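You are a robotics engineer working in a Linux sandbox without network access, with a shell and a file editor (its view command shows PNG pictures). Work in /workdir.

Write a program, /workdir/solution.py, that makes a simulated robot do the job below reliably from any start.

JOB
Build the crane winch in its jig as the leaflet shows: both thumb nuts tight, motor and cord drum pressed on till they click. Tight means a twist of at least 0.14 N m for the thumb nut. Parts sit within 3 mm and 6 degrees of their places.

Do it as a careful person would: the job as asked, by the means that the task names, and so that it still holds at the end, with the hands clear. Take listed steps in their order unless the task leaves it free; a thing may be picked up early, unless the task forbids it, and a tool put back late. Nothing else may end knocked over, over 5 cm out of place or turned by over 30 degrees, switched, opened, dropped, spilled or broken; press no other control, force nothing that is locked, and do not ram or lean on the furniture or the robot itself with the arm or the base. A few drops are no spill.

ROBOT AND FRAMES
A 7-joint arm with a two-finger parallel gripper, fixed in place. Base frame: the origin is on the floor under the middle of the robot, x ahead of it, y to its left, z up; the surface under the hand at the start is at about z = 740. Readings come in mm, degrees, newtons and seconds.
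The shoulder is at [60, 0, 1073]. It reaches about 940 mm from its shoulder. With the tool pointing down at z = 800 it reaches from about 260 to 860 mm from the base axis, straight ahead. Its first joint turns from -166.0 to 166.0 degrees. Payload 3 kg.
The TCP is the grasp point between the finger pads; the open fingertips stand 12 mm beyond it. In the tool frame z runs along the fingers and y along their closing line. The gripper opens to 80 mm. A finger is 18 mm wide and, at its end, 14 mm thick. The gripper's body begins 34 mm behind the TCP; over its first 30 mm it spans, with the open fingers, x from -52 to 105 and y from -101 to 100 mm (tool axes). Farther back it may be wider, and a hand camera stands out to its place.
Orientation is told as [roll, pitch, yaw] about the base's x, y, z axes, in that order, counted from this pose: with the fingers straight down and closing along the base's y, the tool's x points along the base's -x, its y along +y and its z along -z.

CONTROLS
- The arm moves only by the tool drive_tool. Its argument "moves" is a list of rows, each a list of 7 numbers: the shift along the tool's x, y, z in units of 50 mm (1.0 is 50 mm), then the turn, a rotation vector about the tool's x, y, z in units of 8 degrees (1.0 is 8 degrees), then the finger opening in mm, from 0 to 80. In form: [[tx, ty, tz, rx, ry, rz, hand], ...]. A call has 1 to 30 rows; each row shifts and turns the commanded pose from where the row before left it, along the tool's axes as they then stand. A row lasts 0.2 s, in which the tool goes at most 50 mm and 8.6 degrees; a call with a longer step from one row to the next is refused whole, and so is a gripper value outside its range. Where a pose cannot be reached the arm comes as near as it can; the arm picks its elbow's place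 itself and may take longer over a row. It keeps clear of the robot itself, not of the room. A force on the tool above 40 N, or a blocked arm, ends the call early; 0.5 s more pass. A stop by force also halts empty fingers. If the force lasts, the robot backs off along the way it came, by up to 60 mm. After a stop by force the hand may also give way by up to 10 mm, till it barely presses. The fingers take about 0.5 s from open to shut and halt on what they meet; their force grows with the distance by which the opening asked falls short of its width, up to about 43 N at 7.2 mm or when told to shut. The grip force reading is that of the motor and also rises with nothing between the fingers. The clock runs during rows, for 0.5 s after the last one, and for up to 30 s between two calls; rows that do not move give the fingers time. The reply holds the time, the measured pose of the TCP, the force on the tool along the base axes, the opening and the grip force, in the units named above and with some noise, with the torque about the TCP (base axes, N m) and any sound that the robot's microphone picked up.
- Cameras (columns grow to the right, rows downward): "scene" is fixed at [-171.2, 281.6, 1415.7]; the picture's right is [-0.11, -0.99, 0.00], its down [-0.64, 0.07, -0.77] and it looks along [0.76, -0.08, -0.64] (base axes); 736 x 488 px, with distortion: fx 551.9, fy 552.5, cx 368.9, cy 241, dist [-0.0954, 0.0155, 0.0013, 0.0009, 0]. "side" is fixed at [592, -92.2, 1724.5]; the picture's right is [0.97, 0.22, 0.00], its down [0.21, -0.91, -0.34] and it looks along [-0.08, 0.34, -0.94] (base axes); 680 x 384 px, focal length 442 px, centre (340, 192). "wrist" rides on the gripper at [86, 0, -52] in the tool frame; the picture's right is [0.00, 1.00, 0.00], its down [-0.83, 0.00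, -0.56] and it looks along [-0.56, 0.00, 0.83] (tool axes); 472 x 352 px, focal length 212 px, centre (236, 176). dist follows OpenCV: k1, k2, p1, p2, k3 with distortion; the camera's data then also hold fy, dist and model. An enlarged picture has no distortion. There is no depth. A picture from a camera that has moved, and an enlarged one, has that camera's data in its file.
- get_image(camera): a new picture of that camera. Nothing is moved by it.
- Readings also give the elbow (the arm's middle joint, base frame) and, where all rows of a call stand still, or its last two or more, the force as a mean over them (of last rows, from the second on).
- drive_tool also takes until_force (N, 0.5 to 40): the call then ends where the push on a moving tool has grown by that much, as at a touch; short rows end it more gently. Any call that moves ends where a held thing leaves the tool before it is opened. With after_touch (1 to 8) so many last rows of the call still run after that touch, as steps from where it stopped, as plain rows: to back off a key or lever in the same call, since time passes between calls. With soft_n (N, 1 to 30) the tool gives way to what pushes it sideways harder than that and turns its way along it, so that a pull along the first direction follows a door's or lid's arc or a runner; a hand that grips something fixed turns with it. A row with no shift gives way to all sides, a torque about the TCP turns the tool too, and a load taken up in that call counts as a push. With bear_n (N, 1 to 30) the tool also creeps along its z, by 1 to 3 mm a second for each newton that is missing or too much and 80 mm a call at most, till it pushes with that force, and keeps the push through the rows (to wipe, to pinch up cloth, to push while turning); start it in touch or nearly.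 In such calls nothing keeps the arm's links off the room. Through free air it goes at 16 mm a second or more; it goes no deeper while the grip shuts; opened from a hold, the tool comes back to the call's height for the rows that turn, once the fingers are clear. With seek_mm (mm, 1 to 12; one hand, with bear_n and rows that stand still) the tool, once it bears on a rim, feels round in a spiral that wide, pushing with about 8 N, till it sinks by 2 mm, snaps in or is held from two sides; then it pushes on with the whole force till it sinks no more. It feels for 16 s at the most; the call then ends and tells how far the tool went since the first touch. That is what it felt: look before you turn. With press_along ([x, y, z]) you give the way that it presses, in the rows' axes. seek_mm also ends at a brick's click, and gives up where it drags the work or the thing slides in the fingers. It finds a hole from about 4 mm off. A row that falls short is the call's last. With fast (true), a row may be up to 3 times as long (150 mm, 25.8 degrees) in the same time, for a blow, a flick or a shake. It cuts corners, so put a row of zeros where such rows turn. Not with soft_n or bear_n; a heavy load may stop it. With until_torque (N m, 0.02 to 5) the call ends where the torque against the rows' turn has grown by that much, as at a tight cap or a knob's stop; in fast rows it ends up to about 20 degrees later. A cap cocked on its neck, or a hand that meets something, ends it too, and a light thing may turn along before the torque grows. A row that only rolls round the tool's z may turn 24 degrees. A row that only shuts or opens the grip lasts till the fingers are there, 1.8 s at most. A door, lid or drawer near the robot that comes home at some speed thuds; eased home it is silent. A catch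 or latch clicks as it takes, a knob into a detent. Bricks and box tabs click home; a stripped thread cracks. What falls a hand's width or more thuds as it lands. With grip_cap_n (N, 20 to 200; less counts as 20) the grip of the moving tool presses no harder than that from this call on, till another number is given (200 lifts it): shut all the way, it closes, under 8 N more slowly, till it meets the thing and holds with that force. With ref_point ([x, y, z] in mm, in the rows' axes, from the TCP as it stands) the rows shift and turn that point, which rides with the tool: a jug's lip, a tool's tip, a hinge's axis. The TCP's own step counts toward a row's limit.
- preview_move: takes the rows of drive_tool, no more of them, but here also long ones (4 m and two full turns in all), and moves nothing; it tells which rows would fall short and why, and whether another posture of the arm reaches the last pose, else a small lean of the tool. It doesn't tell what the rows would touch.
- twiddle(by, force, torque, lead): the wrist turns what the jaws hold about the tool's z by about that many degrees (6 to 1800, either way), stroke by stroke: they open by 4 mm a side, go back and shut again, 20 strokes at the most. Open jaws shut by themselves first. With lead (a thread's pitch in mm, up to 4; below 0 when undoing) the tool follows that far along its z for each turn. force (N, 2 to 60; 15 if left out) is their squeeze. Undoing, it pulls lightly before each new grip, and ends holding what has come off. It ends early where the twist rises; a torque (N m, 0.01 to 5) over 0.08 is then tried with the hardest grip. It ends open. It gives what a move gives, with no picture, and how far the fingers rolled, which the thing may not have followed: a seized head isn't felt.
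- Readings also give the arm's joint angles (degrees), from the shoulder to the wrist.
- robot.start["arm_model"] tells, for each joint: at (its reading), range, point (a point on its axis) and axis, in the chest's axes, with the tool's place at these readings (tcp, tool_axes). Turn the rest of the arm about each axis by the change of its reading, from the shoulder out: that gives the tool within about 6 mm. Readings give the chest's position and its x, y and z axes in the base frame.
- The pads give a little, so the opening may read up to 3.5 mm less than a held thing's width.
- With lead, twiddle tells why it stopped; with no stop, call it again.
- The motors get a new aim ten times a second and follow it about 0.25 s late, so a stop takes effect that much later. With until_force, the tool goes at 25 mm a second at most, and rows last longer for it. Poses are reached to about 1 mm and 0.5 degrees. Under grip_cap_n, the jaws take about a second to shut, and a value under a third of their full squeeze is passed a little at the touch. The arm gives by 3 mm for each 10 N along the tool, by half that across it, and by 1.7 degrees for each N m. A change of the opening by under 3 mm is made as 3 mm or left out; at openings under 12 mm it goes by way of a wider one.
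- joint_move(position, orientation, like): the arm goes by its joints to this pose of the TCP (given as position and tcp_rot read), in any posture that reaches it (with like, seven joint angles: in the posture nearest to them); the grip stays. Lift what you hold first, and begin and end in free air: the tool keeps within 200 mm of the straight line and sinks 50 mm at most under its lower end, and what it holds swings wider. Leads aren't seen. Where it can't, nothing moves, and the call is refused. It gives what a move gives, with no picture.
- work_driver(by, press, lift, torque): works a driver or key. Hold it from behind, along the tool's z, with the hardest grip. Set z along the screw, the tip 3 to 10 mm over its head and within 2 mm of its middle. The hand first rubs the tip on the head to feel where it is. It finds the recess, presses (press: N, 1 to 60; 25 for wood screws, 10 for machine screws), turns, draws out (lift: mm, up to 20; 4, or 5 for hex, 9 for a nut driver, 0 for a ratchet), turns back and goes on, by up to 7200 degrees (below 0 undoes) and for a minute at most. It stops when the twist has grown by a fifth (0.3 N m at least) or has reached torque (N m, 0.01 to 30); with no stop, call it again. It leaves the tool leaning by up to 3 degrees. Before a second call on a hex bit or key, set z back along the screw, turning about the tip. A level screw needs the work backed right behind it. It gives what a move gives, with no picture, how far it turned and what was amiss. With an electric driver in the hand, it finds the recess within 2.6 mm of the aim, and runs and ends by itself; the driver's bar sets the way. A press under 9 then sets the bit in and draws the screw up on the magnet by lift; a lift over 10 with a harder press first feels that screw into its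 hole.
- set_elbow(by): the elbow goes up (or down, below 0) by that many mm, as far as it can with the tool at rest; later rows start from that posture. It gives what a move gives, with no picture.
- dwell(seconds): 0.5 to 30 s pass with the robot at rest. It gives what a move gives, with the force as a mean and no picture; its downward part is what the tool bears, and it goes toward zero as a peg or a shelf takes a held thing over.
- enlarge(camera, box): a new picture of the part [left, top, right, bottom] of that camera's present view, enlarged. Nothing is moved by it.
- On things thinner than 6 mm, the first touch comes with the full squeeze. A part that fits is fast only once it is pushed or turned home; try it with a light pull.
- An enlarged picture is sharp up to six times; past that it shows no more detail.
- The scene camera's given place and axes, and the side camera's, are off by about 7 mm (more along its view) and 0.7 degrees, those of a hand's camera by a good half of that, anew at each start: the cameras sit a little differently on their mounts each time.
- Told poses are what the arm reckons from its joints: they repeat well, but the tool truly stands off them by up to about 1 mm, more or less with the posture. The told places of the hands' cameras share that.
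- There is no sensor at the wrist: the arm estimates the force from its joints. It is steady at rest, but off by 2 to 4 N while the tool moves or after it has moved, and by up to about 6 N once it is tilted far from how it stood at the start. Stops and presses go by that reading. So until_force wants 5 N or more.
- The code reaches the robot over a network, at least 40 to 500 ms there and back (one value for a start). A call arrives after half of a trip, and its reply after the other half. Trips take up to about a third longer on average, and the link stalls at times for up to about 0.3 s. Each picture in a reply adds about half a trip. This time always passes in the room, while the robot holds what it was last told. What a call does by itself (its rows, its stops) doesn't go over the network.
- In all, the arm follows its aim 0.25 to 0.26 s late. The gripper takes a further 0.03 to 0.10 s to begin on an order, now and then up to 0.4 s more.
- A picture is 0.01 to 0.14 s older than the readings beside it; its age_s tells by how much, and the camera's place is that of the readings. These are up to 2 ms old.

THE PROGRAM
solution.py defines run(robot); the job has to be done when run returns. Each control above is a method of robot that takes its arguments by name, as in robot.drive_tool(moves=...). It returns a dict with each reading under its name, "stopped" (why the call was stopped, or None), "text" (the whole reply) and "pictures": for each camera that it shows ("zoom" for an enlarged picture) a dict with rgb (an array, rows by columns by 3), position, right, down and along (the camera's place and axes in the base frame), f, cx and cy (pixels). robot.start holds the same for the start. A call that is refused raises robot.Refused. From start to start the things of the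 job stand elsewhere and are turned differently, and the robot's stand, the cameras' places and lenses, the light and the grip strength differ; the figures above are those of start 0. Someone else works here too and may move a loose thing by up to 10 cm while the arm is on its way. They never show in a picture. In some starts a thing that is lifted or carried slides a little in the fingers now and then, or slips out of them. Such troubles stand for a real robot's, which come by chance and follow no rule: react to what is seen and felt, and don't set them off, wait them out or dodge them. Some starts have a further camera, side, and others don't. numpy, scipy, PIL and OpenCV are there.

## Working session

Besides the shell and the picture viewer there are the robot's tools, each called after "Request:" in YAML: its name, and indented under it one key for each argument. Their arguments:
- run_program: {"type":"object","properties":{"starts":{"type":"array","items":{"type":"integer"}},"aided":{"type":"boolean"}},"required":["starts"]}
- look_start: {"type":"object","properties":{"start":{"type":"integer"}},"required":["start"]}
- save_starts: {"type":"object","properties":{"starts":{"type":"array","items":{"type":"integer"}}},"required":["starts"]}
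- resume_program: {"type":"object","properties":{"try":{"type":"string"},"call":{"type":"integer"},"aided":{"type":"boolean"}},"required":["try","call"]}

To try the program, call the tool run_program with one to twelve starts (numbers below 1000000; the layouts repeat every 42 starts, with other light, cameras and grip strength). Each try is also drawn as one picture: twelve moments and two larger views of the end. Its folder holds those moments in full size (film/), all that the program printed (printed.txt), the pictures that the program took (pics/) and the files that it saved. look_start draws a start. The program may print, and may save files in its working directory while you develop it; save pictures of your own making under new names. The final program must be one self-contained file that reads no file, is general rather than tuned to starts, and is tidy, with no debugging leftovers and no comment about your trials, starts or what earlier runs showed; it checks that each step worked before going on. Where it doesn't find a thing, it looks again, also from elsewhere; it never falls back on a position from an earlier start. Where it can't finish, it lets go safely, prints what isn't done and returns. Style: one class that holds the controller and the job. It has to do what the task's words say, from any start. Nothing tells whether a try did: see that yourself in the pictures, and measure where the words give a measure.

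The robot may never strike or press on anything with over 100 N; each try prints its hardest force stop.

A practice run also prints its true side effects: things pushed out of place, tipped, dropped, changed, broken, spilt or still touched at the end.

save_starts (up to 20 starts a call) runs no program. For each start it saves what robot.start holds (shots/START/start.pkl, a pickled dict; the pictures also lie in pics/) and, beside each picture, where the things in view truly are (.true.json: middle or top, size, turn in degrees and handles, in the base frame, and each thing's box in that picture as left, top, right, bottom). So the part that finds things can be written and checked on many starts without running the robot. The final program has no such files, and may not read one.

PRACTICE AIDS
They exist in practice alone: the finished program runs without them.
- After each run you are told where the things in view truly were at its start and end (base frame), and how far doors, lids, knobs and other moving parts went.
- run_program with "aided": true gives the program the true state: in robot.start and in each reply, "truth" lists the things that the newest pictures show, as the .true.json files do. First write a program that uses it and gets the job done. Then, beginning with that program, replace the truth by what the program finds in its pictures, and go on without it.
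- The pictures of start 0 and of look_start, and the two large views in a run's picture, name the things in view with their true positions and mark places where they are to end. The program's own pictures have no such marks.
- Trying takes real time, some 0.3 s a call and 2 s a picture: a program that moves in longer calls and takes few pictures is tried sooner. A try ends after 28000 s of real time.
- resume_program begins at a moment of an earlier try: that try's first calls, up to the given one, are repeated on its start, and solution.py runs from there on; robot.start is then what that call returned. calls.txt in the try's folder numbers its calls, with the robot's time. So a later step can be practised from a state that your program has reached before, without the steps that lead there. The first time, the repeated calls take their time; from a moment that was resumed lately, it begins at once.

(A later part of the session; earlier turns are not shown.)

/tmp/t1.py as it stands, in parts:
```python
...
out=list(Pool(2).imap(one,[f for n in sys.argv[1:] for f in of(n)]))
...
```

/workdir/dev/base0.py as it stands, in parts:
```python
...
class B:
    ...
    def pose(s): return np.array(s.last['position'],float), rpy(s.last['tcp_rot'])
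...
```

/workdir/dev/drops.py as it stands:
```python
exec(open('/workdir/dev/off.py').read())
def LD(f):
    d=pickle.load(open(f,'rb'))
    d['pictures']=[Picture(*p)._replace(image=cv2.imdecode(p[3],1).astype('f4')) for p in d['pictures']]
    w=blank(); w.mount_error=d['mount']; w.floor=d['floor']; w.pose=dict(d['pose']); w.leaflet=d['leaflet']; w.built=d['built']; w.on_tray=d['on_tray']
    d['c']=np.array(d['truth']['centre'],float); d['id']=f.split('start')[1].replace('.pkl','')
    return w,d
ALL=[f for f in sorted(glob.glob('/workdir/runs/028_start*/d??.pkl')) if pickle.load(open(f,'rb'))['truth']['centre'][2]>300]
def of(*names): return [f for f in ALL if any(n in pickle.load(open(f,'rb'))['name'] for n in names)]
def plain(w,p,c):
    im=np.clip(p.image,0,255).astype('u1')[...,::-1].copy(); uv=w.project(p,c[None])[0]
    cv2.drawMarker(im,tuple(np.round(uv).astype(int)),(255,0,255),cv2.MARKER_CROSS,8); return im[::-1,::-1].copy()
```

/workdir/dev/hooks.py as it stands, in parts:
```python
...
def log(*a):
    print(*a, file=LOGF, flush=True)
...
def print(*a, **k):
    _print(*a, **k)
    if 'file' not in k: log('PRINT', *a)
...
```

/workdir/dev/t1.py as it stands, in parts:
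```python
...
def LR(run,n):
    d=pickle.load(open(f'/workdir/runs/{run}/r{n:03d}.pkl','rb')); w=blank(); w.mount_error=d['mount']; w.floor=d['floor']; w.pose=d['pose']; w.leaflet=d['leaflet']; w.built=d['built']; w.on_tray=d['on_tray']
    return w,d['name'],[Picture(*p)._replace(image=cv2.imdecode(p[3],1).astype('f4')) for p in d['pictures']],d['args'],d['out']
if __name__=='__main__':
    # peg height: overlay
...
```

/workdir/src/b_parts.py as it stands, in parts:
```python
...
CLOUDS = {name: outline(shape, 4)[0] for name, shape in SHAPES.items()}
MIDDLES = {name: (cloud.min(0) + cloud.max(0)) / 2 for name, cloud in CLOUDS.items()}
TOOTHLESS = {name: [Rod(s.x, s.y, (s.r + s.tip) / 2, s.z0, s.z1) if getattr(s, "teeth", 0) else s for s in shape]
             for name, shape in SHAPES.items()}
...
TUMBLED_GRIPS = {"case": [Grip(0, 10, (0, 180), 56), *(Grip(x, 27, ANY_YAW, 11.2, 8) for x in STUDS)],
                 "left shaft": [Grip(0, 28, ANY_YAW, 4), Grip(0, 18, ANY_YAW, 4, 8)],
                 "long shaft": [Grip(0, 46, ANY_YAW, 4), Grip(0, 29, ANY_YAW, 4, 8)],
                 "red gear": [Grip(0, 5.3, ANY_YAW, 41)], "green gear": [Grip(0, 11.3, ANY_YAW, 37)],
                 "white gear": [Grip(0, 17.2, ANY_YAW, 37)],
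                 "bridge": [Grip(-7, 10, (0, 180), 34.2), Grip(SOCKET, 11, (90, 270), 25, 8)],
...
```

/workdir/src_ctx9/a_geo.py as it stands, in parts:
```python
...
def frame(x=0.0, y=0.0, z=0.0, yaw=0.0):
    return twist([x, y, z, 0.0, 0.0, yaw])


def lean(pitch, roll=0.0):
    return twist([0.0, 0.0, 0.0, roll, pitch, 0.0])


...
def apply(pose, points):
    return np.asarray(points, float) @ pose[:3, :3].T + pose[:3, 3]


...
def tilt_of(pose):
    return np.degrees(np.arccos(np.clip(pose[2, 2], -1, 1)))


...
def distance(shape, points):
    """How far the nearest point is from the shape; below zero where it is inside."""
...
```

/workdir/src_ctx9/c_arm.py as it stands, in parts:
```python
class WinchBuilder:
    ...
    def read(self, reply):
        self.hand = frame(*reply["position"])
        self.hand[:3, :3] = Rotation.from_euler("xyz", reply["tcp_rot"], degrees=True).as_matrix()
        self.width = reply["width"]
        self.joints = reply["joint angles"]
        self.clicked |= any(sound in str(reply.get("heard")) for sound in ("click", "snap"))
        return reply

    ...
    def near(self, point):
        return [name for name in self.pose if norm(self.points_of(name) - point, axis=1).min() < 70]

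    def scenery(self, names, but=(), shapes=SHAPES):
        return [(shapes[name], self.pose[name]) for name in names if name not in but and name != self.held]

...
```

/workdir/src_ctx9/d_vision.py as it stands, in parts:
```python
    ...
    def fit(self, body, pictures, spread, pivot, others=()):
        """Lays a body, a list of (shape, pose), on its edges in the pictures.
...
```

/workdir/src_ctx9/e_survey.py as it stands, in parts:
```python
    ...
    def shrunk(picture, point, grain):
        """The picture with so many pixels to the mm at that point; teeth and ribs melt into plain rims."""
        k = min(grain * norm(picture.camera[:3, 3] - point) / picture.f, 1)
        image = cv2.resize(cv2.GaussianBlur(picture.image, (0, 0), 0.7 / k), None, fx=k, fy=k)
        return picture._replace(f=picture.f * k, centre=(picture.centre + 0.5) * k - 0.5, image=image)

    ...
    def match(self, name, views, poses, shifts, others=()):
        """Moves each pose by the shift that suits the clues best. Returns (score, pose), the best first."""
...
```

```bash
cd /workdir; cat dev/hooks.py; cat dev/lw.sh; cat dev/rv.py; cat dev/ed.py; ls runs | tail -30
```

```text
# ======================= DEV HOOKS =======================
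import pickle, glob, time
np.set_printoptions(suppress=True, linewidth=200)
LOGF = open('log.txt', 'w')
NCALL = [0]
NFIT = [0]
def log(*a):
    print(*a, file=LOGF, flush=True)
def R(x, n=1): return np.round(np.asarray(x, float), n).tolist()
class Spy:
    def __init__(s, robot): s._r = robot; s.start = robot.start; s.Refused = robot.Refused; s.w = None
    def __getattr__(s, k):
        f = getattr(s._r, k)
        def g(**kw):
            NCALL[0] += 1
            r = f(**kw)
            if 'position' in r:
                o = {a: b for a, b in kw.items() if a != 'moves'}
                p = apply(inv(s.w.floor), r['position'])
                extra = {a: b for a, b in r.items() if a not in ('stopped','text','t','position','tcp_rot','force','torque','width','gripper_force','joint angles','elbow','chest position','chest axes','pictures','truth','mean force',"joints allow a turn about the tool's z of")}
                log(f"#{NCALL[0]} t{r['t']:.0f} {k[:5]} n{len(kw.get('moves', []))}", o or '', 'p', R(p, 2), R(np.array(r['tcp_rot']) - [0, 0, yaw_of(s.w.floor)]), 'F', r['force'], 'T', r['torque'][2], 'w', r['width'], 'g', r['gripper_force'], 'j3/7', r['joint angles'][2], r['joint angles'][6], (r['stopped'] or '')[:70], {a: str(b)[:60] for a, b in extra.items() if not a.startswith('stopped in')} or '')
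                if k != 'drive_tool' or kw.get('bear_n'): log('    TEXT', ' | '.join(l for l in r['text'].split('\n') if not l.startswith(('t:','position','tcp_rot','force','width','gripper','joint','elbow','chest'))))
            if r.get('heard'): log('    HEARD', r['heard'])
            if 'truth' in r and 'pictures' in r and r['pictures']:
                w = s.w; now = {}
                for t in r['truth']:
                    c = np.array(t['centre'], float)
                    if w.held and TRUE[w.held] == t['name'] and norm(c - w.hand[:3, 3]) < 45:
                        mid = (CLOUDS[w.held].min(0) + CLOUDS[w.held].max(0)) / 2
                        log('    TRUE in hand', R(apply(inv(w.hand), c)), 'tilt', t['tilt'], 'mine', R(apply(w.in_hand, mid)), 'tilt', R(tilt_of(w.hand @ w.in_hand)))
                        continue
                    old = SEEN.setdefault(t['name'], [])
                    key = np.r_[c, t['tilt'] / 3]
                    if all(norm(key - o) > 3 for o in old):
                        old.append(key)
                        if len(old) > (2 if t['name'] in ('thumb nut', 'short shaft') else 1): log('    TRUE moved', t['name'], R(apply(inv(w.floor), c)), 'yaw', R(wrap(t['yaw'] - yaw_of(w.floor))), 'tilt', t['tilt'])
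            return r
        return g
SEEN = {}
TRUE = {'case': 'winch case', 'bridge': 'bridge plate', 'left shaft': 'short shaft', 'middle shaft': 'short shaft', 'left nut': 'thumb nut', 'right nut': 'thumb nut', 'motor': 'winch motor', 'drum': 'cord drum', **{k: k for k in ('long shaft', 'red gear', 'green gear', 'white gear', 'spacer')}}
def overlay(w, pic, body, others=(), k=1.0):
    im = np.clip(pic.image, 0, 255).astype('u1')[..., ::-1].copy()
    uv, n, _, _ = w.edges(pic, body, others, np.eye(4))
    if len(uv):
        off, cl = w.nearest_edges(pic.image, uv, n, 1.5)
        for a, o, c in zip(uv, off, cl):
            cv2.circle(im, tuple(np.round(a * 16).astype(int)), 10, (255, 255, 0) if abs(o) < 1 and c > .4 else (255, 0, 255), -1, cv2.LINE_AA, 4)
    return im[::-1, ::-1].copy()
_fit = WinchBuilder.fit
def fit(self, body, pictures, spread, pivot, others=()):
    motion, support = _fit(self, body, pictures, spread, pivot, others)
    NFIT[0] += 1
    nm = '+'.join(next((k for k, v in [*SHAPES.items(), *TOOTHLESS.items()] if v is s), '?') for s, _ in body)[:40]
    P = inv(self.floor) @ motion @ body[0][1]
    log(f'   fit{NFIT[0]} {nm} q={support:.2f} d', R(untwist(inv(pivot) @ motion @ pivot), 2), 'at', R(P[:3, 3], 2), R(yaw_of(P)), 'tilt', R(tilt_of(P)))
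    cv2.imwrite(f'f{NFIT[0]:03d}.jpg', overlay(self, pictures[-1], [(s, motion @ p) for s, p in body], others))
    pickle.dump(dict(body=[([(type(x).__name__, *x) for x in s], p) for s, p in body], others=[([(type(x).__name__, *x) for x in s], p) for s, p in others],
        pictures=[tuple(p._replace(image=cv2.imencode('.png', np.clip(p.image + .5, 0, 255).astype('u1'))[1])) for p in pictures], spread=spread, pivot=pivot, mount=self.mount_error, motion=motion, floor=self.floor), open(f'f{NFIT[0]:03d}.pkl', 'wb'))
    return motion, support
WinchBuilder.fit = fit
def save(w, tag):
    pickle.dump({k: v for k, v in w.__dict__.items() if k not in ('robot', 'reply', 'survey', 'mount')}, open(f'state_{tag.replace(" ", "_")}.pkl', 'wb'))
    log(f'=== STATE {tag} after call {NCALL[0]}')
def make(robot, state=None):
    spy = Spy(robot); w = WinchBuilder(spy); spy.w = w
    if state:
        w.__dict__.update(pickle.load(open(glob.glob('/workdir/runs/' + state)[0], 'rb'))); w.read(robot.start); w.aim = w.hand
    return w

def traced(fn):
    f = getattr(WinchBuilder, fn)
    def g(self, *a, **k):
        log(f'>> {fn}', *[x for x in a if isinstance(x, str)])
        out = f(self, *a, **k)
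        log(f'<< {fn}', *[x for x in a if isinstance(x, str)], out if isinstance(out, (bool, np.bool_, float, list)) else '', f'gap {self.gap(a[0]):.1f}' if fn in ('insert', 'press_home') else '')
        if fn == 'comb': log('   FOUND', a[0], told(self, a[0], self.pose[a[0]]))
        if fn == 'mount': self.built.append(a[0]); save(self, a[0]); self.built.pop()
        if fn == 'survey': save(self, 'survey')
        return out
    setattr(WinchBuilder, fn, g)
for fn in ('survey', 'mount', 'pick', 'insert', 'press_home', 'check_seat', 'search', 'put_down', 'take_stock', 'tighten', 'comb'): traced(fn)
def packed(p): return tuple(p._replace(image=cv2.imencode('.png', np.clip(p.image + .5, 0, 255).astype('u1'))[1]))
def told(w, name, pose): return f"at {R(apply(inv(w.floor) @ pose, MIDDLES[name]))} tilt {tilt_of(pose):.1f} yaw {wrap(yaw_of(pose) - yaw_of(w.floor)):.0f}"
_recognise = WinchBuilder.recognise
def recognise(self, name, pictures, point, reach, height):
    t = time.process_time(); out = _recognise(self, name, pictures, point, reach, height)
    log(f'   REC r{NCALL[0]} {name} {"3d" if height else "scan"} {R(apply(inv(self.floor), point), 0)} score {out[0][0]:.2f}', told(self, name, out[0][1]), f'{time.process_time() - t:.1f}s')
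    pickle.dump(dict(name=name, pictures=[packed(p) for p in pictures], args=(point, reach, height), pose=dict(self.pose), floor=self.floor, mount=self.mount_error, leaflet=self.leaflet, built=list(self.built), on_tray=list(self.on_tray), out=out[:5]), open(f'r{NCALL[0]:03d}.pkl', 'wb'))
    cv2.imwrite(f'r{NCALL[0]:03d}.jpg', np.hstack([overlay(self, p, [(TOOTHLESS[name], out[0][1])]) for p in pictures]))
    return out
WinchBuilder.recognise = recognise
_choose = WinchBuilder.choose_grip
def choose_grip(self, name):
    t = time.process_time()
    if name in self.astray: save(self, f'grip{NCALL[0]}')
    out = _choose(self, name); h = out[0]
    if name in self.astray: log(f'   GRIP {name}', told(self, name, self.pose[name]), f'pitch {-np.degrees(np.arcsin(h[2, 0])):.0f} roll {np.degrees(np.arcsin(h[2, 1])):.0f} wrist {self.wrist(h):.0f} in-hand tilt {tilt_of(inv(h) @ self.pose[name]):.0f}', 'hold', R(apply(inv(self.pose[name]), h[:3, 3])), out[1:], f'{time.process_time() - t:.1f}s')
    return out
WinchBuilder.choose_grip = choose_grip
_print = print
def print(*a, **k):
    _print(*a, **k)
    if 'file' not in k: log('PRINT', *a)
_picture = WinchBuilder.picture
def picture(self, points=None):
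    p = _picture(self, points)
    if points is None:
        pickle.dump((tuple(p._replace(image=cv2.imencode('.png', np.clip(p.image + .5, 0, 255).astype('u1'))[1])), self.mount_error, self.floor, self.pose), open(f'o{NCALL[0]:03d}.pkl', 'wb'))
    return p
WinchBuilder.picture = picture
def quick_nuts():
    def tighten(self, name): return True
    WinchBuilder.tighten = tighten
    _s = WinchBuilder.check_seat
    WinchBuilder.check_seat = lambda self, name: True if name in NUTS else _s(self, name)
def finish(w):
    """the job from a saved state on"""
    w.survey = lambda: None
    _m = w.mount
    done = list(w.built)
    def mount(name):
        if name in done: w.built.remove(name); return True
        return _m(name)
    w.mount = mount
    w.build()
def lab_drops(robot, groups):
    """opens the fingers once in mid-carry for one part of each group"""
    rng = np.random.default_rng(int(robot.start['pictures']['scene']['rgb'].astype(int).sum()))
    DROP = [g[rng.integers(len(g))] for g in groups]
    log('LAB drops', DROP)
    _r = WinchBuilder.run_rows
    def run_rows(self, rows, goal, **o):
        if self.held in DROP and len(rows) > 9 and not o:
            DROP.remove(self.held); k = int(rng.integers(3, min(len(rows), 28) - 1))
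            self.read(self.robot.drive_tool(moves=rows[:k] + [r[:6] + [min(self.width + 8, 80)] for r in rows[k:k + 2]]))
            self.aim, self.grip_width = self.hand, 99
            raise RuntimeError(f'LAB dropped the {self.held} at row {k} of {len(rows)}')
        return _r(self, rows, goal, **o)
    WinchBuilder.run_rows = run_rows
_fish = WinchBuilder.fish_out
def fish_out(self, name):
    log('>> fish_out', name, told(self, name, self.pose[name])); _fish(self, name); log('<< fish_out', self.held)
WinchBuilder.fish_out = fish_out
#!/bin/bash
# lw.sh RUN_startN part [lines]: recovery story of one part
awk "/>> mount $2/,/<< mount $2/" /workdir/runs/$1/log.txt | awk '/^#/{last=$0} /PRINT Trying/{if(last!=p)print last; p=last} /PRINT|FOUND|GRIP|TRUE moved|<< fish|put_down|HEARD/{print}' | sed 's/, /,/g; s/drive //; s/ T [-0-9.]* w/ w/; s/ j3\/7 [-0-9.]* [-0-9.]*//; s/: the force on the tool changed.*//; s/until_force/uf/; s/stopped in row/STOP/; s/PRINT Trying again://; s/<< put_down//' | uniq | cut -c1-${4:-150} | head -${3:-40}
# rv.py RUN:N ... -> raw pictures (top) of recognise calls
import sys,pickle,cv2,numpy as np,glob
rows=[]
for a in sys.argv[1:]:
    run,n=a.split(':'); d=pickle.load(open(f'/workdir/runs/{run}/r{int(n):03d}.pkl','rb'))
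    ims=[cv2.imdecode(p[3],1)[::-1,::-1,::-1] for p in d['pictures']]
    ov=cv2.imread(f'/workdir/runs/{run}/r{int(n):03d}.jpg')[:,:472]
    rows.append(np.hstack(([ov]+ims+[0*ov]*3)[:4]))
m=np.vstack(rows); cv2.imwrite('/workdir/dev/m1.png',cv2.resize(m,None,fx=.8,fy=.8,interpolation=cv2.INTER_AREA))
import re
def sub(f,a,b,n=1):
    s=open(f).read(); assert s.count(a)>=1,(f,a); 
    if n==1: assert s.count(a)==1,(f,a,s.count(a))
    open(f,'w').write(s.replace(a,b))
037_start4
037_start5
037_start53
037_start57
037_start7
037_start9
038_start100
038_start101
038_start103
038_start84
038_start86
038_start87
038_start90
038_start92
038_start94
038_start95
038_start97
038_start98
039_start102
039_start126
039_start128
039_start129
039_start132
039_start85
039_start88
039_start89
039_start91
039_start93
039_start96
039_start99
```

```bash
cd /workdir; dev/sum.sh 039 1500
```

```text
== 039_start102: 520 1330.1 s d | Not done: motor, spacer, drum.
    search case#19; grip36.4; LAB dropped the white gear at row 6 of 13.#159; comb white gear#161; FOUND white gear at [99.2, -18.2, 19.4] tilt 0.0 yaw 132; LAB dropped the right nut at row 9 of 15.#253; comb right nut#255; FOUND right nut at [6.1, -98.1, 6.1] tilt 180.0 yaw 45; the right nut has to be gripped anew.#274; put_down#274; comb right nut#279; FOUND right nut at [-3.9, -139.1, 8.9] tilt 90.0 yaw -16; the right nut has to be gripped anew.#290; put_down#290; comb right nut#296; FOUND right nut at [1.5, -153.3, 6.5] tilt 0.0 yaw -135; LAB dropped the motor at row 3 of 21.#330; comb motor#332; reach#345; FOUND motor at [299.1, -12.7, 12.6] tilt 90.0 yaw 38; the fingers met something beside the motor.#350; comb motor#351; FOUND motor at [300.2, -13.0, 14.1] tilt 81.0 yaw -131; the fingers met something beside the motor.#360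; comb motor#361; reach#366; reach#367; FOUND motor at [299.2, 
== 039_start126: 604 1865.7 s d | Not done: motor, spacer, drum.
    grip39.4; LAB dropped the red gear at row 3 of 14.#112; comb red gear#114; FOUND red gear at [222.9, 55.4, 24.2] tilt 40.1 yaw -59; the fingers missed the red gear.#130; comb red gear#132; FOUND red gear at [223.3, 55.4, 21.4] tilt 29.2 yaw -58; the fingers missed the red gear.#142; comb red gear#144; FOUND red gear at [224.0, 55.2, 21.8] tilt 29.1 yaw -56; the fingers missed the red gear.#154; comb red gear#156; FOUND red gear at [225.3, 54.4, 21.2] tilt 27.5 yaw -54; LAB dropped the motor at row 13 of 19.#292; comb motor#294; FOUND motor at [16.7, 57.3, 11.0] tilt 96.0 yaw -96; the motor has to be gripped anew.#313; put_down#313; comb motor#318; FOUND motor at [65.2, -108.5, 10.0] tilt 90.0 yaw -48; the motor has to be gripped anew.#335; put_down#335; comb motor#342; FOUND motor at [62.4, -105.2, 9.7] tilt 90.0 yaw -49; the motor has to be gripped anew.#359; put_down#359; comb motor#36
== 039_start128: 1207 6509.3 s  | Not done: drum.
    grip23.9; LAB dropped the green gear at row 5 of 19.#135; comb green gear#137; FOUND green gear at [275.8, -1.5, 16.1] tilt 57.8 yaw -110; LAB dropped the right nut at row 10 of 12.#243; comb right nut#245; FOUND right nut at [67.6, 2.7, 58.4] tilt 29.9 yaw 86; LAB dropped the motor at row 20 of 22.#276; comb motor#278; FOUND motor at [-35.8, 38.0, 7.5] tilt 90.0 yaw 4; the motor lies where it cannot be gripped well.#317; comb motor#319; reach#526; reach#528; FOUND motor at [-31.6, 35.9, 7.3] tilt 84.0 yaw -81; the motor lies where it cannot be gripped well.#530; comb motor#532; FOUND motor at [-35.3, 37.9, 6.3] tilt 90.0 yaw 99; the motor lies where it cannot be gripped well.#589; comb motor#591; FOUND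 motor at [-29.7, 38.9, 8.8] tilt 90.0 yaw -16; STOP#736:row 1: the force on the tool passed its limit at 40 N (the ; the motor lies where it cannot be gripped well.#736; put_down#736; com
== 039_start129: 448 1153.0 s d | Not done: right nut, motor, spacer, drum.
    grip36.6; LAB dropped the green gear at row 9 of 18.#132; comb green gear#134; FOUND green gear at [161.6, 3.2, 11.6] tilt 35.9 yaw 90; LAB dropped the left nut at row 8 of 13.#221; HEARD thud#223; comb left nut#223; FOUND left nut at [-147.9, 94.2, 5.3] tilt 12.4 yaw 84; the right nut is not where it was.#267; search right nut#269; comb right nut#282; reach#359; reach#360
== 039_start132: 417 1048.9 s d | Not done: green gear, white gear, bridge, left nut, right nut, motor, spacer, drum.
    grip24.6; LAB dropped the case at row 20 of 22.#28; comb case#30; FOUND case at [-5.0, -0.3, 32.1] tilt 0.0 yaw 0; STOP#134:row 5: LEFT; the green gear slipped out of the fingers.#134; comb green gear#136; FOUND green gear at [261.2, 33.3, 12.8] tilt 5.6 yaw 150; the green gear slipped out of the fingers.#257; comb green gear#259; FOUND green gear at [-11.8, -10.0, 27.0] tilt 51.3 yaw -69; the green gear lies where it cannot be gripped well.#276; comb green gear#277; FOUND green gear at [-11.9, -10.2, 25.7] tilt 47.7 yaw -65; the green gear lies where it cannot be gripped well.#289; put_down#289; comb green gear#295; FOUND green gear at [69.8, -147.6, 20.8] tilt 102.7 yaw 72; the fingers met something beside the green gear.#304; comb green gear#305; FOUND green gear at [73.3, -149.4, 19.7] tilt 105.1 yaw 73; the fingers met something beside the green gear.#315; comb green gear#316; FOUND
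== 039_start85: 500 856.6 s en | The winch is built.
    grip31.4; LAB dropped the green gear at row 10 of 19.#137; comb green gear#139; FOUND green gear at [166.7, -33.6, 9.9] tilt 0.0 yaw 46; LAB dropped the right nut at row 9 of 14.#251; comb right nut#255; FOUND right nut at [34.0, -61.7, 6.4] tilt 0.0 yaw -99; LAB dropped the motor at row 19 of 23.#297; comb motor#299; FOUND motor at [-36.1, 1.1, 61.6] tilt 44.2 yaw -5; the motor does not go in.#406; put_down#406; comb motor#411; FOUND motor at [-171.2, 60.6, 18.1] tilt 0.0 yaw 33; insert motor  gap 0.6 x3
== 039_start88: 392 808.5 s en | The winch is built.
    search case#19; grip30.0; LAB dropped the case at row 20 of 26.#35; comb case#37; FOUND case at [-8.1, 19.2, 37.0] tilt 8.6 yaw 34; LAB dropped the left nut at row 9 of 11.#234; comb left nut#236; FOUND left nut at [-66.1, -0.3, 58.4] tilt 0.1 yaw 0; LAB dropped the drum at row 11 of 14.#312; comb drum#314; FOUND drum at [15.3, -182.2, 11.7] tilt 0.0 yaw 114
== 039_start89: 1091 2962.2 s  | The winch is built.
    grip41.5; LAB dropped the white gear at row 9 of 13.#153; comb white gear#155; FOUND white gear at [-18.2, 36.5, 16.4] tilt 90.0 yaw -90; the white gear lies where it cannot be gripped well.#371; comb white gear#373; FOUND white gear at [-61.9, 34.9, 13.8] tilt 61.7 yaw 86; the fingers missed the white gear.#605; comb white gear#607; FOUND white gear at [18.0, 40.2, 12.2] tilt 65.0 yaw -88; the white gear lies where it cannot be gripped well.#834; comb white gear#836; FOUND white gear at [36.5, -4.9, 76.4] tilt 36.3 yaw -30; LAB dropped the left nut at row 10 of 14.#940; comb left nut#942; FOUND left nut at [-45.5, -40.6, 17.4] tilt 0.0 yaw 127; search right nut#976; HEARD thud#1028; LAB dropped the spacer at row 4 of 12.#1028; comb spacer#1030; FOUND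 spacer at [-15.6, -109.5, 4.2] tilt 0.0 yaw 134
== 039_start91: 453 1280.6 s d | Not done: bridge, left nut, right nut, motor, spacer, drum.
    grip24.2; reach#125; reach#127; LAB dropped the white gear at row 10 of 14.#159; comb white gear#161; FOUND white gear at [82.6, 130.5, 10.2] tilt 49.0 yaw -22; the fingers met something beside the white gear.#197; comb white gear#198; FOUND white gear at [82.8, 130.8, 9.7] tilt 49.0 yaw -22; the fingers met something beside the white gear.#207; comb white gear#208; FOUND white gear at [83.1, 131.2, 9.8] tilt 49.5 yaw -18; the fingers met something beside the white gear.#217; comb white gear#218; FOUND white gear at [83.2, 131.4, 9.6] tilt 49.5 yaw -18; the fingers met something beside the white gear.#227; comb white gear#228; FOUND white gear at [82.9, 131.1, 10.1] tilt 49.5 yaw -18; LAB dropped the bridge at row 13 of 18.#265; comb bridge#267; FOUND bridge at [-42.3, -94.5, 6.6] tilt 0.0 yaw 12; the fingers met something beside the bridge.#297; comb bridge#298; FOUND bridge at [-41.6, 
== 039_start93: 428 852.9 s en | The winch is built.
    grip29.8; LAB dropped the case at row 6 of 21.#28; comb case#30; FOUND case at [-169.2, 30.1, 22.5] tilt 0.0 yaw 102; the bridge is not where it was.#194; search bridge#196; LAB dropped the left nut at row 7 of 10.#227; comb left nut#229; FOUND left nut at [-43.7, -90.0, 9.2] tilt 51.2 yaw 105; the left nut has to be gripped anew.#250; put_down#250; comb left nut#257; FOUND left nut at [-173.0, 1.9, 6.9] tilt 0.0 yaw -119; search drum#342; LAB dropped the drum at row 9 of 12.#359; comb drum#361; FOUND drum at [30.4, 160.2, 11.7] tilt 0.0 yaw -140
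== 039_start96: 468 979.5 s en | The winch is built.
    grip25.9; LAB dropped the red gear at row 7 of 16.#113; comb red gear#115; FOUND red gear at [186.8, -41.2, 9.3] tilt 0.0 yaw -98; LAB dropped the left nut at row 5 of 15.#227; comb left nut#229; FOUND left nut at [259.3, -16.6, 6.4] tilt 180.0 yaw -0; the left nut has to be gripped anew.#282; put_down#282; comb left nut#287; FOUND left nut at [239.1, -140.8, 6.7] tilt 180.0 yaw -0; the left nut has to be gripped anew.#304; put_down#304; comb left nut#309; FOUND left nut at [246.7, -155.2, 9.7] tilt 90.0 yaw 106; the left nut has to be gripped anew.#322; put_down#322; comb left nut#327; FOUND left nut at [246.0, -151.7, 7.0] tilt 0.0 yaw -47; LAB dropped the motor at row 5 of 21.#383; comb motor#385; FOUND motor at [270.1, 41.7, 24.1] tilt 0.0 yaw -9
== 039_start99: 364 690.6 s en | The winch is built.
    grip28.4; LAB dropped the case at row 20 of 26.#29; comb case#31; FOUND case at [-39.4, -4.3, 37.4] tilt 3.8 yaw 28; LAB dropped the bridge at row 22 of 28.#194; comb bridge#196; FOUND bridge at [-16.3, -47.6, 31.1] tilt 16.7 yaw 44; HEARD thud#321; LAB dropped the drum at row 5 of 18.#321; comb drum#323; FOUND drum at [246.0, -171.8, 11.5] tilt 0.0 yaw 151
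```

```bash
cd /workdir; grep -n "TRUE moved\|FOUND\|PRINT" runs/039_start129/log.txt | cut -c1-140 | tail -12; echo; grep -n "TRUE moved\|FOUND\|PRINT" runs/039_start128/log.txt | cut -c1-140 | tail -8; python dev/dr.py 2>&1 | tail -60 | cut -c1-170
```

```text
227:    TRUE moved green gear [162.5, 3.7, 10.7] yaw -148.9 tilt 35
240:   FOUND green gear at [161.6, 3.2, 11.6] tilt 35.9 yaw 90
274:    TRUE moved green gear [5.5, 0.3, 31.7] yaw -89.9 tilt 0
313:    TRUE moved white gear [-18.5, 0.3, 31.7] yaw -104.9 tilt 0
365:    TRUE moved bridge plate [0.5, 0.3, 48.7] yaw 0.1 tilt 0
382:PRINT Trying again: LAB dropped the left nut at row 8 of 13.
388:    TRUE moved thumb nut [-184.8, -332.1, -687.3] yaw -116.9 tilt 180
412:   FOUND left nut at [-147.9, 94.2, 5.3] tilt 12.4 yaw 84
451:    TRUE moved thumb nut [-66.5, 0.2, 57.7] yaw -79.9 tilt 0
453:PRINT Trying again: the right nut is not where it was.
633:PRINT Stopped: the right nut was not found.
635:PRINT Not done: right nut, motor, spacer, drum.

1086:PRINT Trying again: the motor lies where it cannot be gripped well.
1209:   FOUND motor at [-38.5, 5.4, 62.2] tilt 38.7 yaw -5
1247:    TRUE moved winch motor [-41.1, 0.6, 55.8] yaw -0.3 tilt 0
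1287:    TRUE moved spacer [29.6, 0.2, 49.8] yaw -62.3 tilt 0
1305:PRINT Trying again: the drum slipped out of the fingers.
1311:    TRUE moved cord drum [-160.1, -1750.4, -728.2] yaw -97.3 tilt 180
1432:PRINT Stopped: the drum was not found.
1434:PRINT Not done: drum.

bridge: L 122 (-16,-14) tilt 21 d 34; L 122 (-63,-28) tilt 0 d 33; L 123 (-26,-13) tilt 0 d 83; N 124 (-182,-62) tilt 0 d 30; 
case: L 42 (-20,-1) tilt 4 d 20; L 42 (-95,20) tilt 0 d 41; L 43 (-1,9) tilt 10 d 13; L 43 (-142,29) tilt 0 d 27; L 44 (3,-0) tilt 0 d 8; N 50 (1,20) tilt 0 d 20; N 53 (-
drum: L 122 (30,-0) tilt 0 d 182; L 123 (31,0) tilt 0 d 156; L 124 (197,-144) tilt 0 d 56; L 127 (30,2) tilt 0 d 159; N 122 (77,71) lost; N 124 (124,-159) tilt 180 d 1617
green gear: L 102 (125,-0) tilt 35 d 38; L 103 (28,1) tilt 180 d 263; L 104 (122,-25) tilt 0 d 46; L 105 (244,7) tilt 57 d 33; N 105 (261,17) tilt 180 d 17; 
motor: L 91 (-41,-1) tilt 44 d 5; L 95 (-49,-2) tilt 38 d 12; L 96 (-48,-0) tilt 0 d 8; L 105 (-23,8) tilt 97 d 64; L 111 (229,35) tilt 0 d 41; L 123 (252,14) tilt 90 d 5
nut: L 80 (46,-38) tilt 180 d 72; L 81 (-66,-1) tilt 0 d 44; L 81 (-66,-1) tilt 51 d 91; L 81 (57,-22) tilt 0 d 47; L 81 (68,2) tilt 30 d 1; L 82 (-67,-0) tilt 0 d 1; L 8
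red gear: L 130 (152,11) tilt 0 d 62; L 130 (195,56) tilt 38 d 29; 
spacer: L 123 (0,-75) lost; L 124 (-146,-127) lost; N 123 (32,1) tilt 90 d 87; 
white gear: L 105 (-21,-0) tilt 36 d 58; L 105 (52,-12) tilt 0 d 47; L 105 (64,36) tilt 49 d 72; L 106 (-19,0) tilt 49 d 166; 
```

```bash
cd /workdir; python dev/dr.py 2>&1 | sed 's/tilt /t/g'; grep -h -B1 "slipped out" runs/0[23]*/log.txt | grep "^#" | sed 's/, /,/g' | awk '{for(i=1;i<=NF;i++) if($i=="p") print $4,$(i+1)}' | sort | uniq | head -40 | tr '\n' ';'
```

```text
bridge: L 122 (-16,-14) t21 d 34; L 122 (-63,-28) t0 d 33; L 123 (-26,-13) t0 d 83; N 124 (-182,-62) t0 d 30; 
case: L 42 (-20,-1) t4 d 20; L 42 (-95,20) t0 d 41; L 43 (-1,9) t10 d 13; L 43 (-142,29) t0 d 27; L 44 (3,-0) t0 d 8; N 50 (1,20) t0 d 20; N 53 (-169,115) t0 d 56; N 124 (-236,61) t0 d 48; 
drum: L 122 (30,-0) t0 d 182; L 123 (31,0) t0 d 156; L 124 (197,-144) t0 d 56; L 127 (30,2) t0 d 159; N 122 (77,71) lost; N 124 (124,-159) t180 d 1617; 
green gear: L 102 (125,-0) t35 d 38; L 103 (28,1) t180 d 263; L 104 (122,-25) t0 d 46; L 105 (244,7) t57 d 33; N 105 (261,17) t180 d 17; 
motor: L 91 (-41,-1) t44 d 5; L 95 (-49,-2) t38 d 12; L 96 (-48,-0) t0 d 8; L 105 (-23,8) t97 d 64; L 111 (229,35) t0 d 41; L 123 (252,14) t90 d 54; N 68 (326,24) lost; 
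nut: L 80 (46,-38) t180 d 72; L 81 (-66,-1) t0 d 44; L 81 (-66,-1) t51 d 91; L 81 (57,-22) t0 d 47; L 81 (68,2) t30 d 1; L 82 (-67,-0) t0 d 1; L 82 (-76,6) t180 d 355; L 101 (43,-12) t180 d 216; N 81 (-133,49) t90 d 15; N 82 (-49,-52) t180 d 25; N 82 (166,-177) t180 d 45; N 83 (35,116) t0 d 35; 
red gear: L 130 (152,11) t0 d 62; L 130 (195,56) t38 d 29; 
spacer: L 123 (0,-75) lost; L 124 (-146,-127) lost; N 123 (32,1) t90 d 87; 
white gear: L 105 (-21,-0) t36 d 58; L 105 (52,-12) t0 d 47; L 105 (64,36) t49 d 72; L 106 (-19,0) t49 d 166; n10 [34.63,115.56,82.7];n11 [3.15,0.83,62.7];n12 [-49.21,-52.14,82.5];n12 [-65.96,-1.06,81.8];n14 [77.17,71.32,122.2];n15 [-133.17,49.32,80.8];n15 [4.26,-0.18,88.8];n17 [165.8,-176.68,81.8];n18 [261.37,17.4,105.2];n18 [32.12,0.56,122.7];n18 [36.54,12.52,75.5];n19 [259.47,-10.67,103.1];n22 [-236.33,60.93,123.6];n22 [1.28,-10.13,73.8];n4 [0.83,-10.28,31.9];n7 [-169.45,114.74,52.6];n7 [-179.8,-2.29,44.0];n7 [0.55,20.15,49.6];n7 [283.7,-16.99,61.6];n7 [326.17,23.74,67.5];
```

```bash
cd /workdir; cat > dev/t2.py <<'EOF'
exec(open('dev/t1.py').read().split("if __name__")[0])
import re,sys
from multiprocessing import Pool
TRUE = {'left nut': 'thumb nut', 'right nut': 'thumb nut', 'motor': 'winch motor', 'drum': 'cord drum', **{k: k for k in ('red gear', 'green gear', 'white gear')}}
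jobs=[]
for d in sorted(glob.glob('runs/03[4-9]_*')):
    if not os.path.exists(d+'/log.txt'): continue
    moved=[]; seen=set()
    for l in open(d+'/log.txt'):
        m=re.match(r'\s+TRUE moved (.*) \[(.*)\] yaw (\S+) tilt (\S+)',l)
        if m: moved.append((m[1],np.array(eval(m[2])),float(m[4])))
        m=re.match(r'\s+REC r(\d+) (.*) 3d .* score (\S+) at \[(.*)\] tilt (\S+)',l)
        if m and m[2] in TRUE and float(m[3])>.18:
            c=np.array(eval(m[4])); t=[x for x in moved if x[0]==TRUE[m[2]] and norm(x[1]-c)<9]
            if t:
                key=(m[2],tuple(t[-1][1]))
                if key not in seen: seen.add(key); jobs.append((d[5:],int(m[1]),t[-1]))
def one(j):
    run,n,t=j
    try: w,name,pics,args,out=LR(run,n)
    except Exception as e: return None
    point=args[0]; score,pose=out[0]; size=np.ptp(CLOUDS[name],axis=0).max()
    pics=[w.shrunk(p,point,2.2) for p in pics]
    alt=frame(yaw=90) if name=='motor' else frame(z=2*TUMBLED_GRIPS[name][0].z)@lean(180)
    res=[]
    for start in (pose,pose@alt):
        m,s=w.fit([(TOOTHLESS[name],start)],pics,np.repeat((0.7,90/size),3),start@frame(*MIDDLES[name]),w.scenery(w.near(point)))
        P=m@start; pts=apply(P,CLOUDS[name]); gap=min([pts[:,2].min()-w.floor[2,3]]+[distance(sh,apply(inv(at),pts)) for sh,at in w.scenery(w.near(point))])
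        res.append((s,gap,tilt_of(P),norm(apply(inv(w.floor)@P,MIDDLES[name])-t[1]),np.degrees(np.arcsin(P[2,1]))))
    return run,n,name,t,score,res
if __name__=='__main__':
    print(len(jobs))
    with Pool(4) as p: R=[r for r in p.map(one,jobs) if r]
    pickle.dump(R,open('dev/t2.pkl','wb'))
    for run,n,name,t,score,res in R:
        a,b=res
        ok=lambda r: abs(r[2]-t[2])<25
        if name=='motor' or not ok(a) or b[0]>a[0]-.06:
            print(f'{run[:3]}_{run[9:]}:{n} {name[:5]} z{t[1][2]:.1f} t{t[2]:.0f} |',' | '.join(f'q{r[0]:.2f} g{r[1]:.1f} t{r[2]:.0f} e{r[3]:.1f}'+(f' r{r[4]:.0f}' if name=='motor' else '') for r in res))
EOF
nproc; time python dev/t2.py
```

```text
2
54
039_102:269 right z7.0 t180 | q0.83 g-0.8 t179 e1.2 | q0.78 g-5.7 t1 e5.9
039_102:347 motor z13.0 t90 | q0.54 g-2.9 t91 e1.6 r-3 | q0.60 g-1.0 t93 e1.1 r87
039_126:120 red g z22.5 t38 | q0.62 g-1.0 t38 e2.4 | q0.58 g-0.7 t142 e9.1
039_126:138 red g z20.5 t27 | q0.59 g-1.1 t29 e1.7 | q0.59 g-3.0 t151 e8.6
039_126:308 motor z11.5 t97 | q0.69 g-0.4 t96 e1.1 r-10 | q0.58 g0.2 t97 e1.3 r82
039_126:324 motor z9.5 t90 | q0.79 g-0.2 t90 e0.9 r11 | q0.56 g1.2 t90 e1.4 r77
039_126:348 motor z9.5 t90 | q0.74 g-0.1 t90 e1.0 r11 | q0.56 g1.3 t91 e0.7 r86
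039_126:370 motor z9.5 t90 | q0.76 g-0.3 t90 e0.5 r-11 | q0.52 g1.4 t90 e0.4 r86
039_126:388 motor z9.5 t90 | q0.61 g0.2 t90 e0.8 r-12 | q0.48 g1.4 t91 e0.6 r86
039_126:436 motor z9.5 t90 | q0.71 g-0.1 t90 e1.1 r-12 | q0.47 g1.4 t91 e0.8 r84
039_126:456 motor z6.5 t90 | q0.73 g-3.0 t89 e1.5 r-2 | q0.79 g-0.4 t89 e1.5 r89
039_126:472 motor z6.5 t90 | q0.68 g-3.0 t91 e0.9 r-2 | q0.77 g-0.2 t90 e1.2 r90
039_126:489 motor z6.5 t90 | q0.45 g-2.6 t82 e2.6 r-7 | q0.67 g-0.2 t89 e1.4 r89
039_126:510 motor z6.5 t90 | q0.54 g-3.7 t93 e1.3 r-3 | q0.68 g-0.3 t90 e1.3 r89
039_126:569 motor z6.5 t90 | q0.65 g-0.2 t90 e1.6 r89 | q0.58 g-4.2 t91 e1.5 r9
039_126:587 motor z6.5 t90 | q0.52 g-3.6 t85 e1.4 r-7 | q0.66 g-0.3 t89 e1.3 r89
039_128:1030 motor z61.8 t38 | q0.66 g-0.8 t38 e0.7 r36 | q0.54 g-0.8 t39 e1.0 r-9
039_132:142 green z15.9 t180 | q0.62 g-0.6 t3 e1.1 | q0.52 g0.3 t179 e0.8
039_132:265 green z27.9 t132 | q0.49 g-1.6 t49 e2.9 | q0.57 g-1.5 t131 e0.7
039_132:312 green z19.9 t104 | q0.49 g0.3 t105 e1.0 | q0.47 g-0.2 t77 e2.7
039_132:322 green z19.9 t104 | q0.43 g1.4 t103 e1.6 | q0.44 g-0.3 t76 e2.7
039_132:332 green z19.9 t104 | q0.48 g0.6 t105 e0.8 | q0.45 g-0.3 t77 e3.0
039_132:352 green z19.9 t104 | q0.51 g-0.5 t104 e1.4 | q0.46 g-0.6 t77 e3.3
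039_132:362 green z19.9 t104 | q0.47 g0.7 t105 e1.3 | q0.44 g0.8 t76 e2.8
039_132:372 green z19.9 t104 | q0.49 g0.4 t105 e0.7 | q0.46 g-0.3 t77 e3.5
039_132:382 green z19.9 t104 | q0.49 g-0.3 t103 e1.2 | q0.44 g-0.4 t77 e3.2
039_132:392 green z19.9 t104 | q0.52 g-0.2 t104 e1.4 | q0.48 g-0.0 t77 e2.8
039_85:305 motor z61.6 t44 | q0.71 g-0.4 t44 e0.6 r-9 | q0.50 g-0.8 t45 e0.6 r43
039_85:417 motor z17.6 t0 | q0.47 g-0.4 t3 e0.5 r3 | q0.33 g-0.6 t3 e1.5 r-3
039_88:364 drum z11.2 t0 | q0.81 g-0.3 t0 e1.0 | q0.79 g-4.3 t180 e3.6
039_93:403 drum z11.6 t0 | q0.78 g-0.3 t0 e0.5 | q0.78 g-4.3 t180 e3.9
039_96:277 left  z6.7 t180 | q0.82 g-0.5 t179 e0.4 | q0.77 g-5.3 t1 e5.1
039_96:293 left  z6.7 t180 | q0.77 g-0.8 t179 e0.6 | q0.71 g-5.5 t1 e5.4
039_96:399 motor z23.7 t0 | q0.66 g-0.1 t1 e0.4 r0 | q0.37 g-0.2 t2 e0.8 r1
039_99:337 drum z11.5 t0 | q0.77 g-0.5 t0 e1.1 | q0.75 g-4.5 t180 e4.1
real	0m9.075s
user	0m15.746s
sys	0m0.874s
```

```bash
cd /workdir; dev/lw.sh 039_start126 motor 44 190
```

```text
    TRUE moved thumb nut [67.0,0.1,57.5] yaw -179.9 tilt 0
#292 t595 n15  p [-23.15,7.5,104.8] [-0.2,29.7,179.6] F [-0.7,0.1,-0.4] w 21.9 g 0.0  
 LAB dropped the motor at row 13 of 19.
    TRUE moved winch motor [17.4,56.6,11.5] yaw 150.1 tilt 97
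   FOUND motor at [16.7,57.3,11.0] tilt 96.0 yaw -96
   GRIP motor at [16.7,57.3,11.0] tilt 96.0 yaw -96 pitch 29 roll -10 wrist 20 in-hand tilt 66 hold [9.6,-0.0,30.1] (27.2,15.2) 0.5s
#313 t702 n7  p [14.33,69.52,44.4] [-11.8,29.6,89.5] F [-0.8,-0.8,-1.5] w 13.9 g 39.8  
 the motor has to be gripped anew.
>> put_down
  
    TRUE moved winch motor [65.9,-108.8,9.5] yaw 30.1 tilt 90
   FOUND motor at [65.2,-108.5,10.0] tilt 90.0 yaw -48
   GRIP motor at [65.2,-108.5,10.0] tilt 90.0 yaw -48 pitch 29 roll 11 wrist -23 in-hand tilt 60 hold [11.9,-0.0,31.1] (27.2,15.2) 0.5s
#335 t802 n7  p [60.6,-96.89,46.1] [13.1,29.1,126.8] F [0.0,-0.2,-1.2] w 13.9 g 39.7  
 the motor has to be gripped anew.
>> put_down
  
    TRUE moved winch motor [63.0,-105.9,9.5] yaw 30.1 tilt 90
   FOUND motor at [62.4,-105.2,9.7] tilt 90.0 yaw -49
   GRIP motor at [62.4,-105.2,9.7] tilt 90.0 yaw -49 pitch 15 roll 11 wrist -21 in-hand tilt 75 hold [8.4,0.0,29.9] (27.2,15.2) 0.5s
#359 t902 n7  p [57.76,-95.2,43.1] [11.6,14.5,123.1] F [-1.1,-0.7,-2.2] w 13.9 g 39.8  
 the motor has to be gripped anew.
>> put_down
  
    TRUE moved winch motor [65.9,-117.2,9.5] yaw -148.9 tilt 90
   FOUND motor at [65.7,-116.8,9.5] tilt 90.0 yaw -70
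   GRIP motor at [65.7,-116.8,9.5] tilt 90.0 yaw -70 pitch 29 roll -11 wrist -18 in-hand tilt 60 hold [9.4,0.0,31.1] (27.2,15.2) 0.3s
#375 t959 n7  p [56.38,-106.38,44.1] [-12.5,29.2,114.5] F [-0.9,-0.7,-1.8] w 13.9 g 39.7  
 the motor has to be gripped anew.
>> put_down
  
    TRUE moved winch motor [59.5,-106.7,9.5] yaw -150.9 tilt 90
   FOUND motor at [59.2,-106.6,9.5] tilt 90.0 yaw -71
   GRIP motor at [59.2,-106.6,9.5] tilt 90.0 yaw -71 pitch 29 roll -10 wrist -15 in-hand tilt 60 hold [9.4,0.0,31.1] (27.2,15.2) 0.4s
#399 t1051 n7  p [53.31,-96.98,45.1] [-11.7,29.5,112.6] F [-2.1,-0.6,-1.8] w 13.9 g 39.5  
 the motor has to be gripped anew.
>> put_down
  
   FOUND motor at [60.4,-106.4,9.4] tilt 90.0 yaw -67
   GRIP motor at [60.4,-106.4,9.4] tilt 90.0 yaw -67 pitch 30 roll -9 wrist -19 in-hand tilt 60 hold [9.4,0.0,31.1] (27.2,15.2) 0.4s
#423 t1146 n7  p [51.97,-96.35,43.4] [-10.5,29.3,116.9] F [-2.9,0.1,-0.9] w 14.1 g 40.0  
 the motor has to be gripped anew.
>> put_down
  
```

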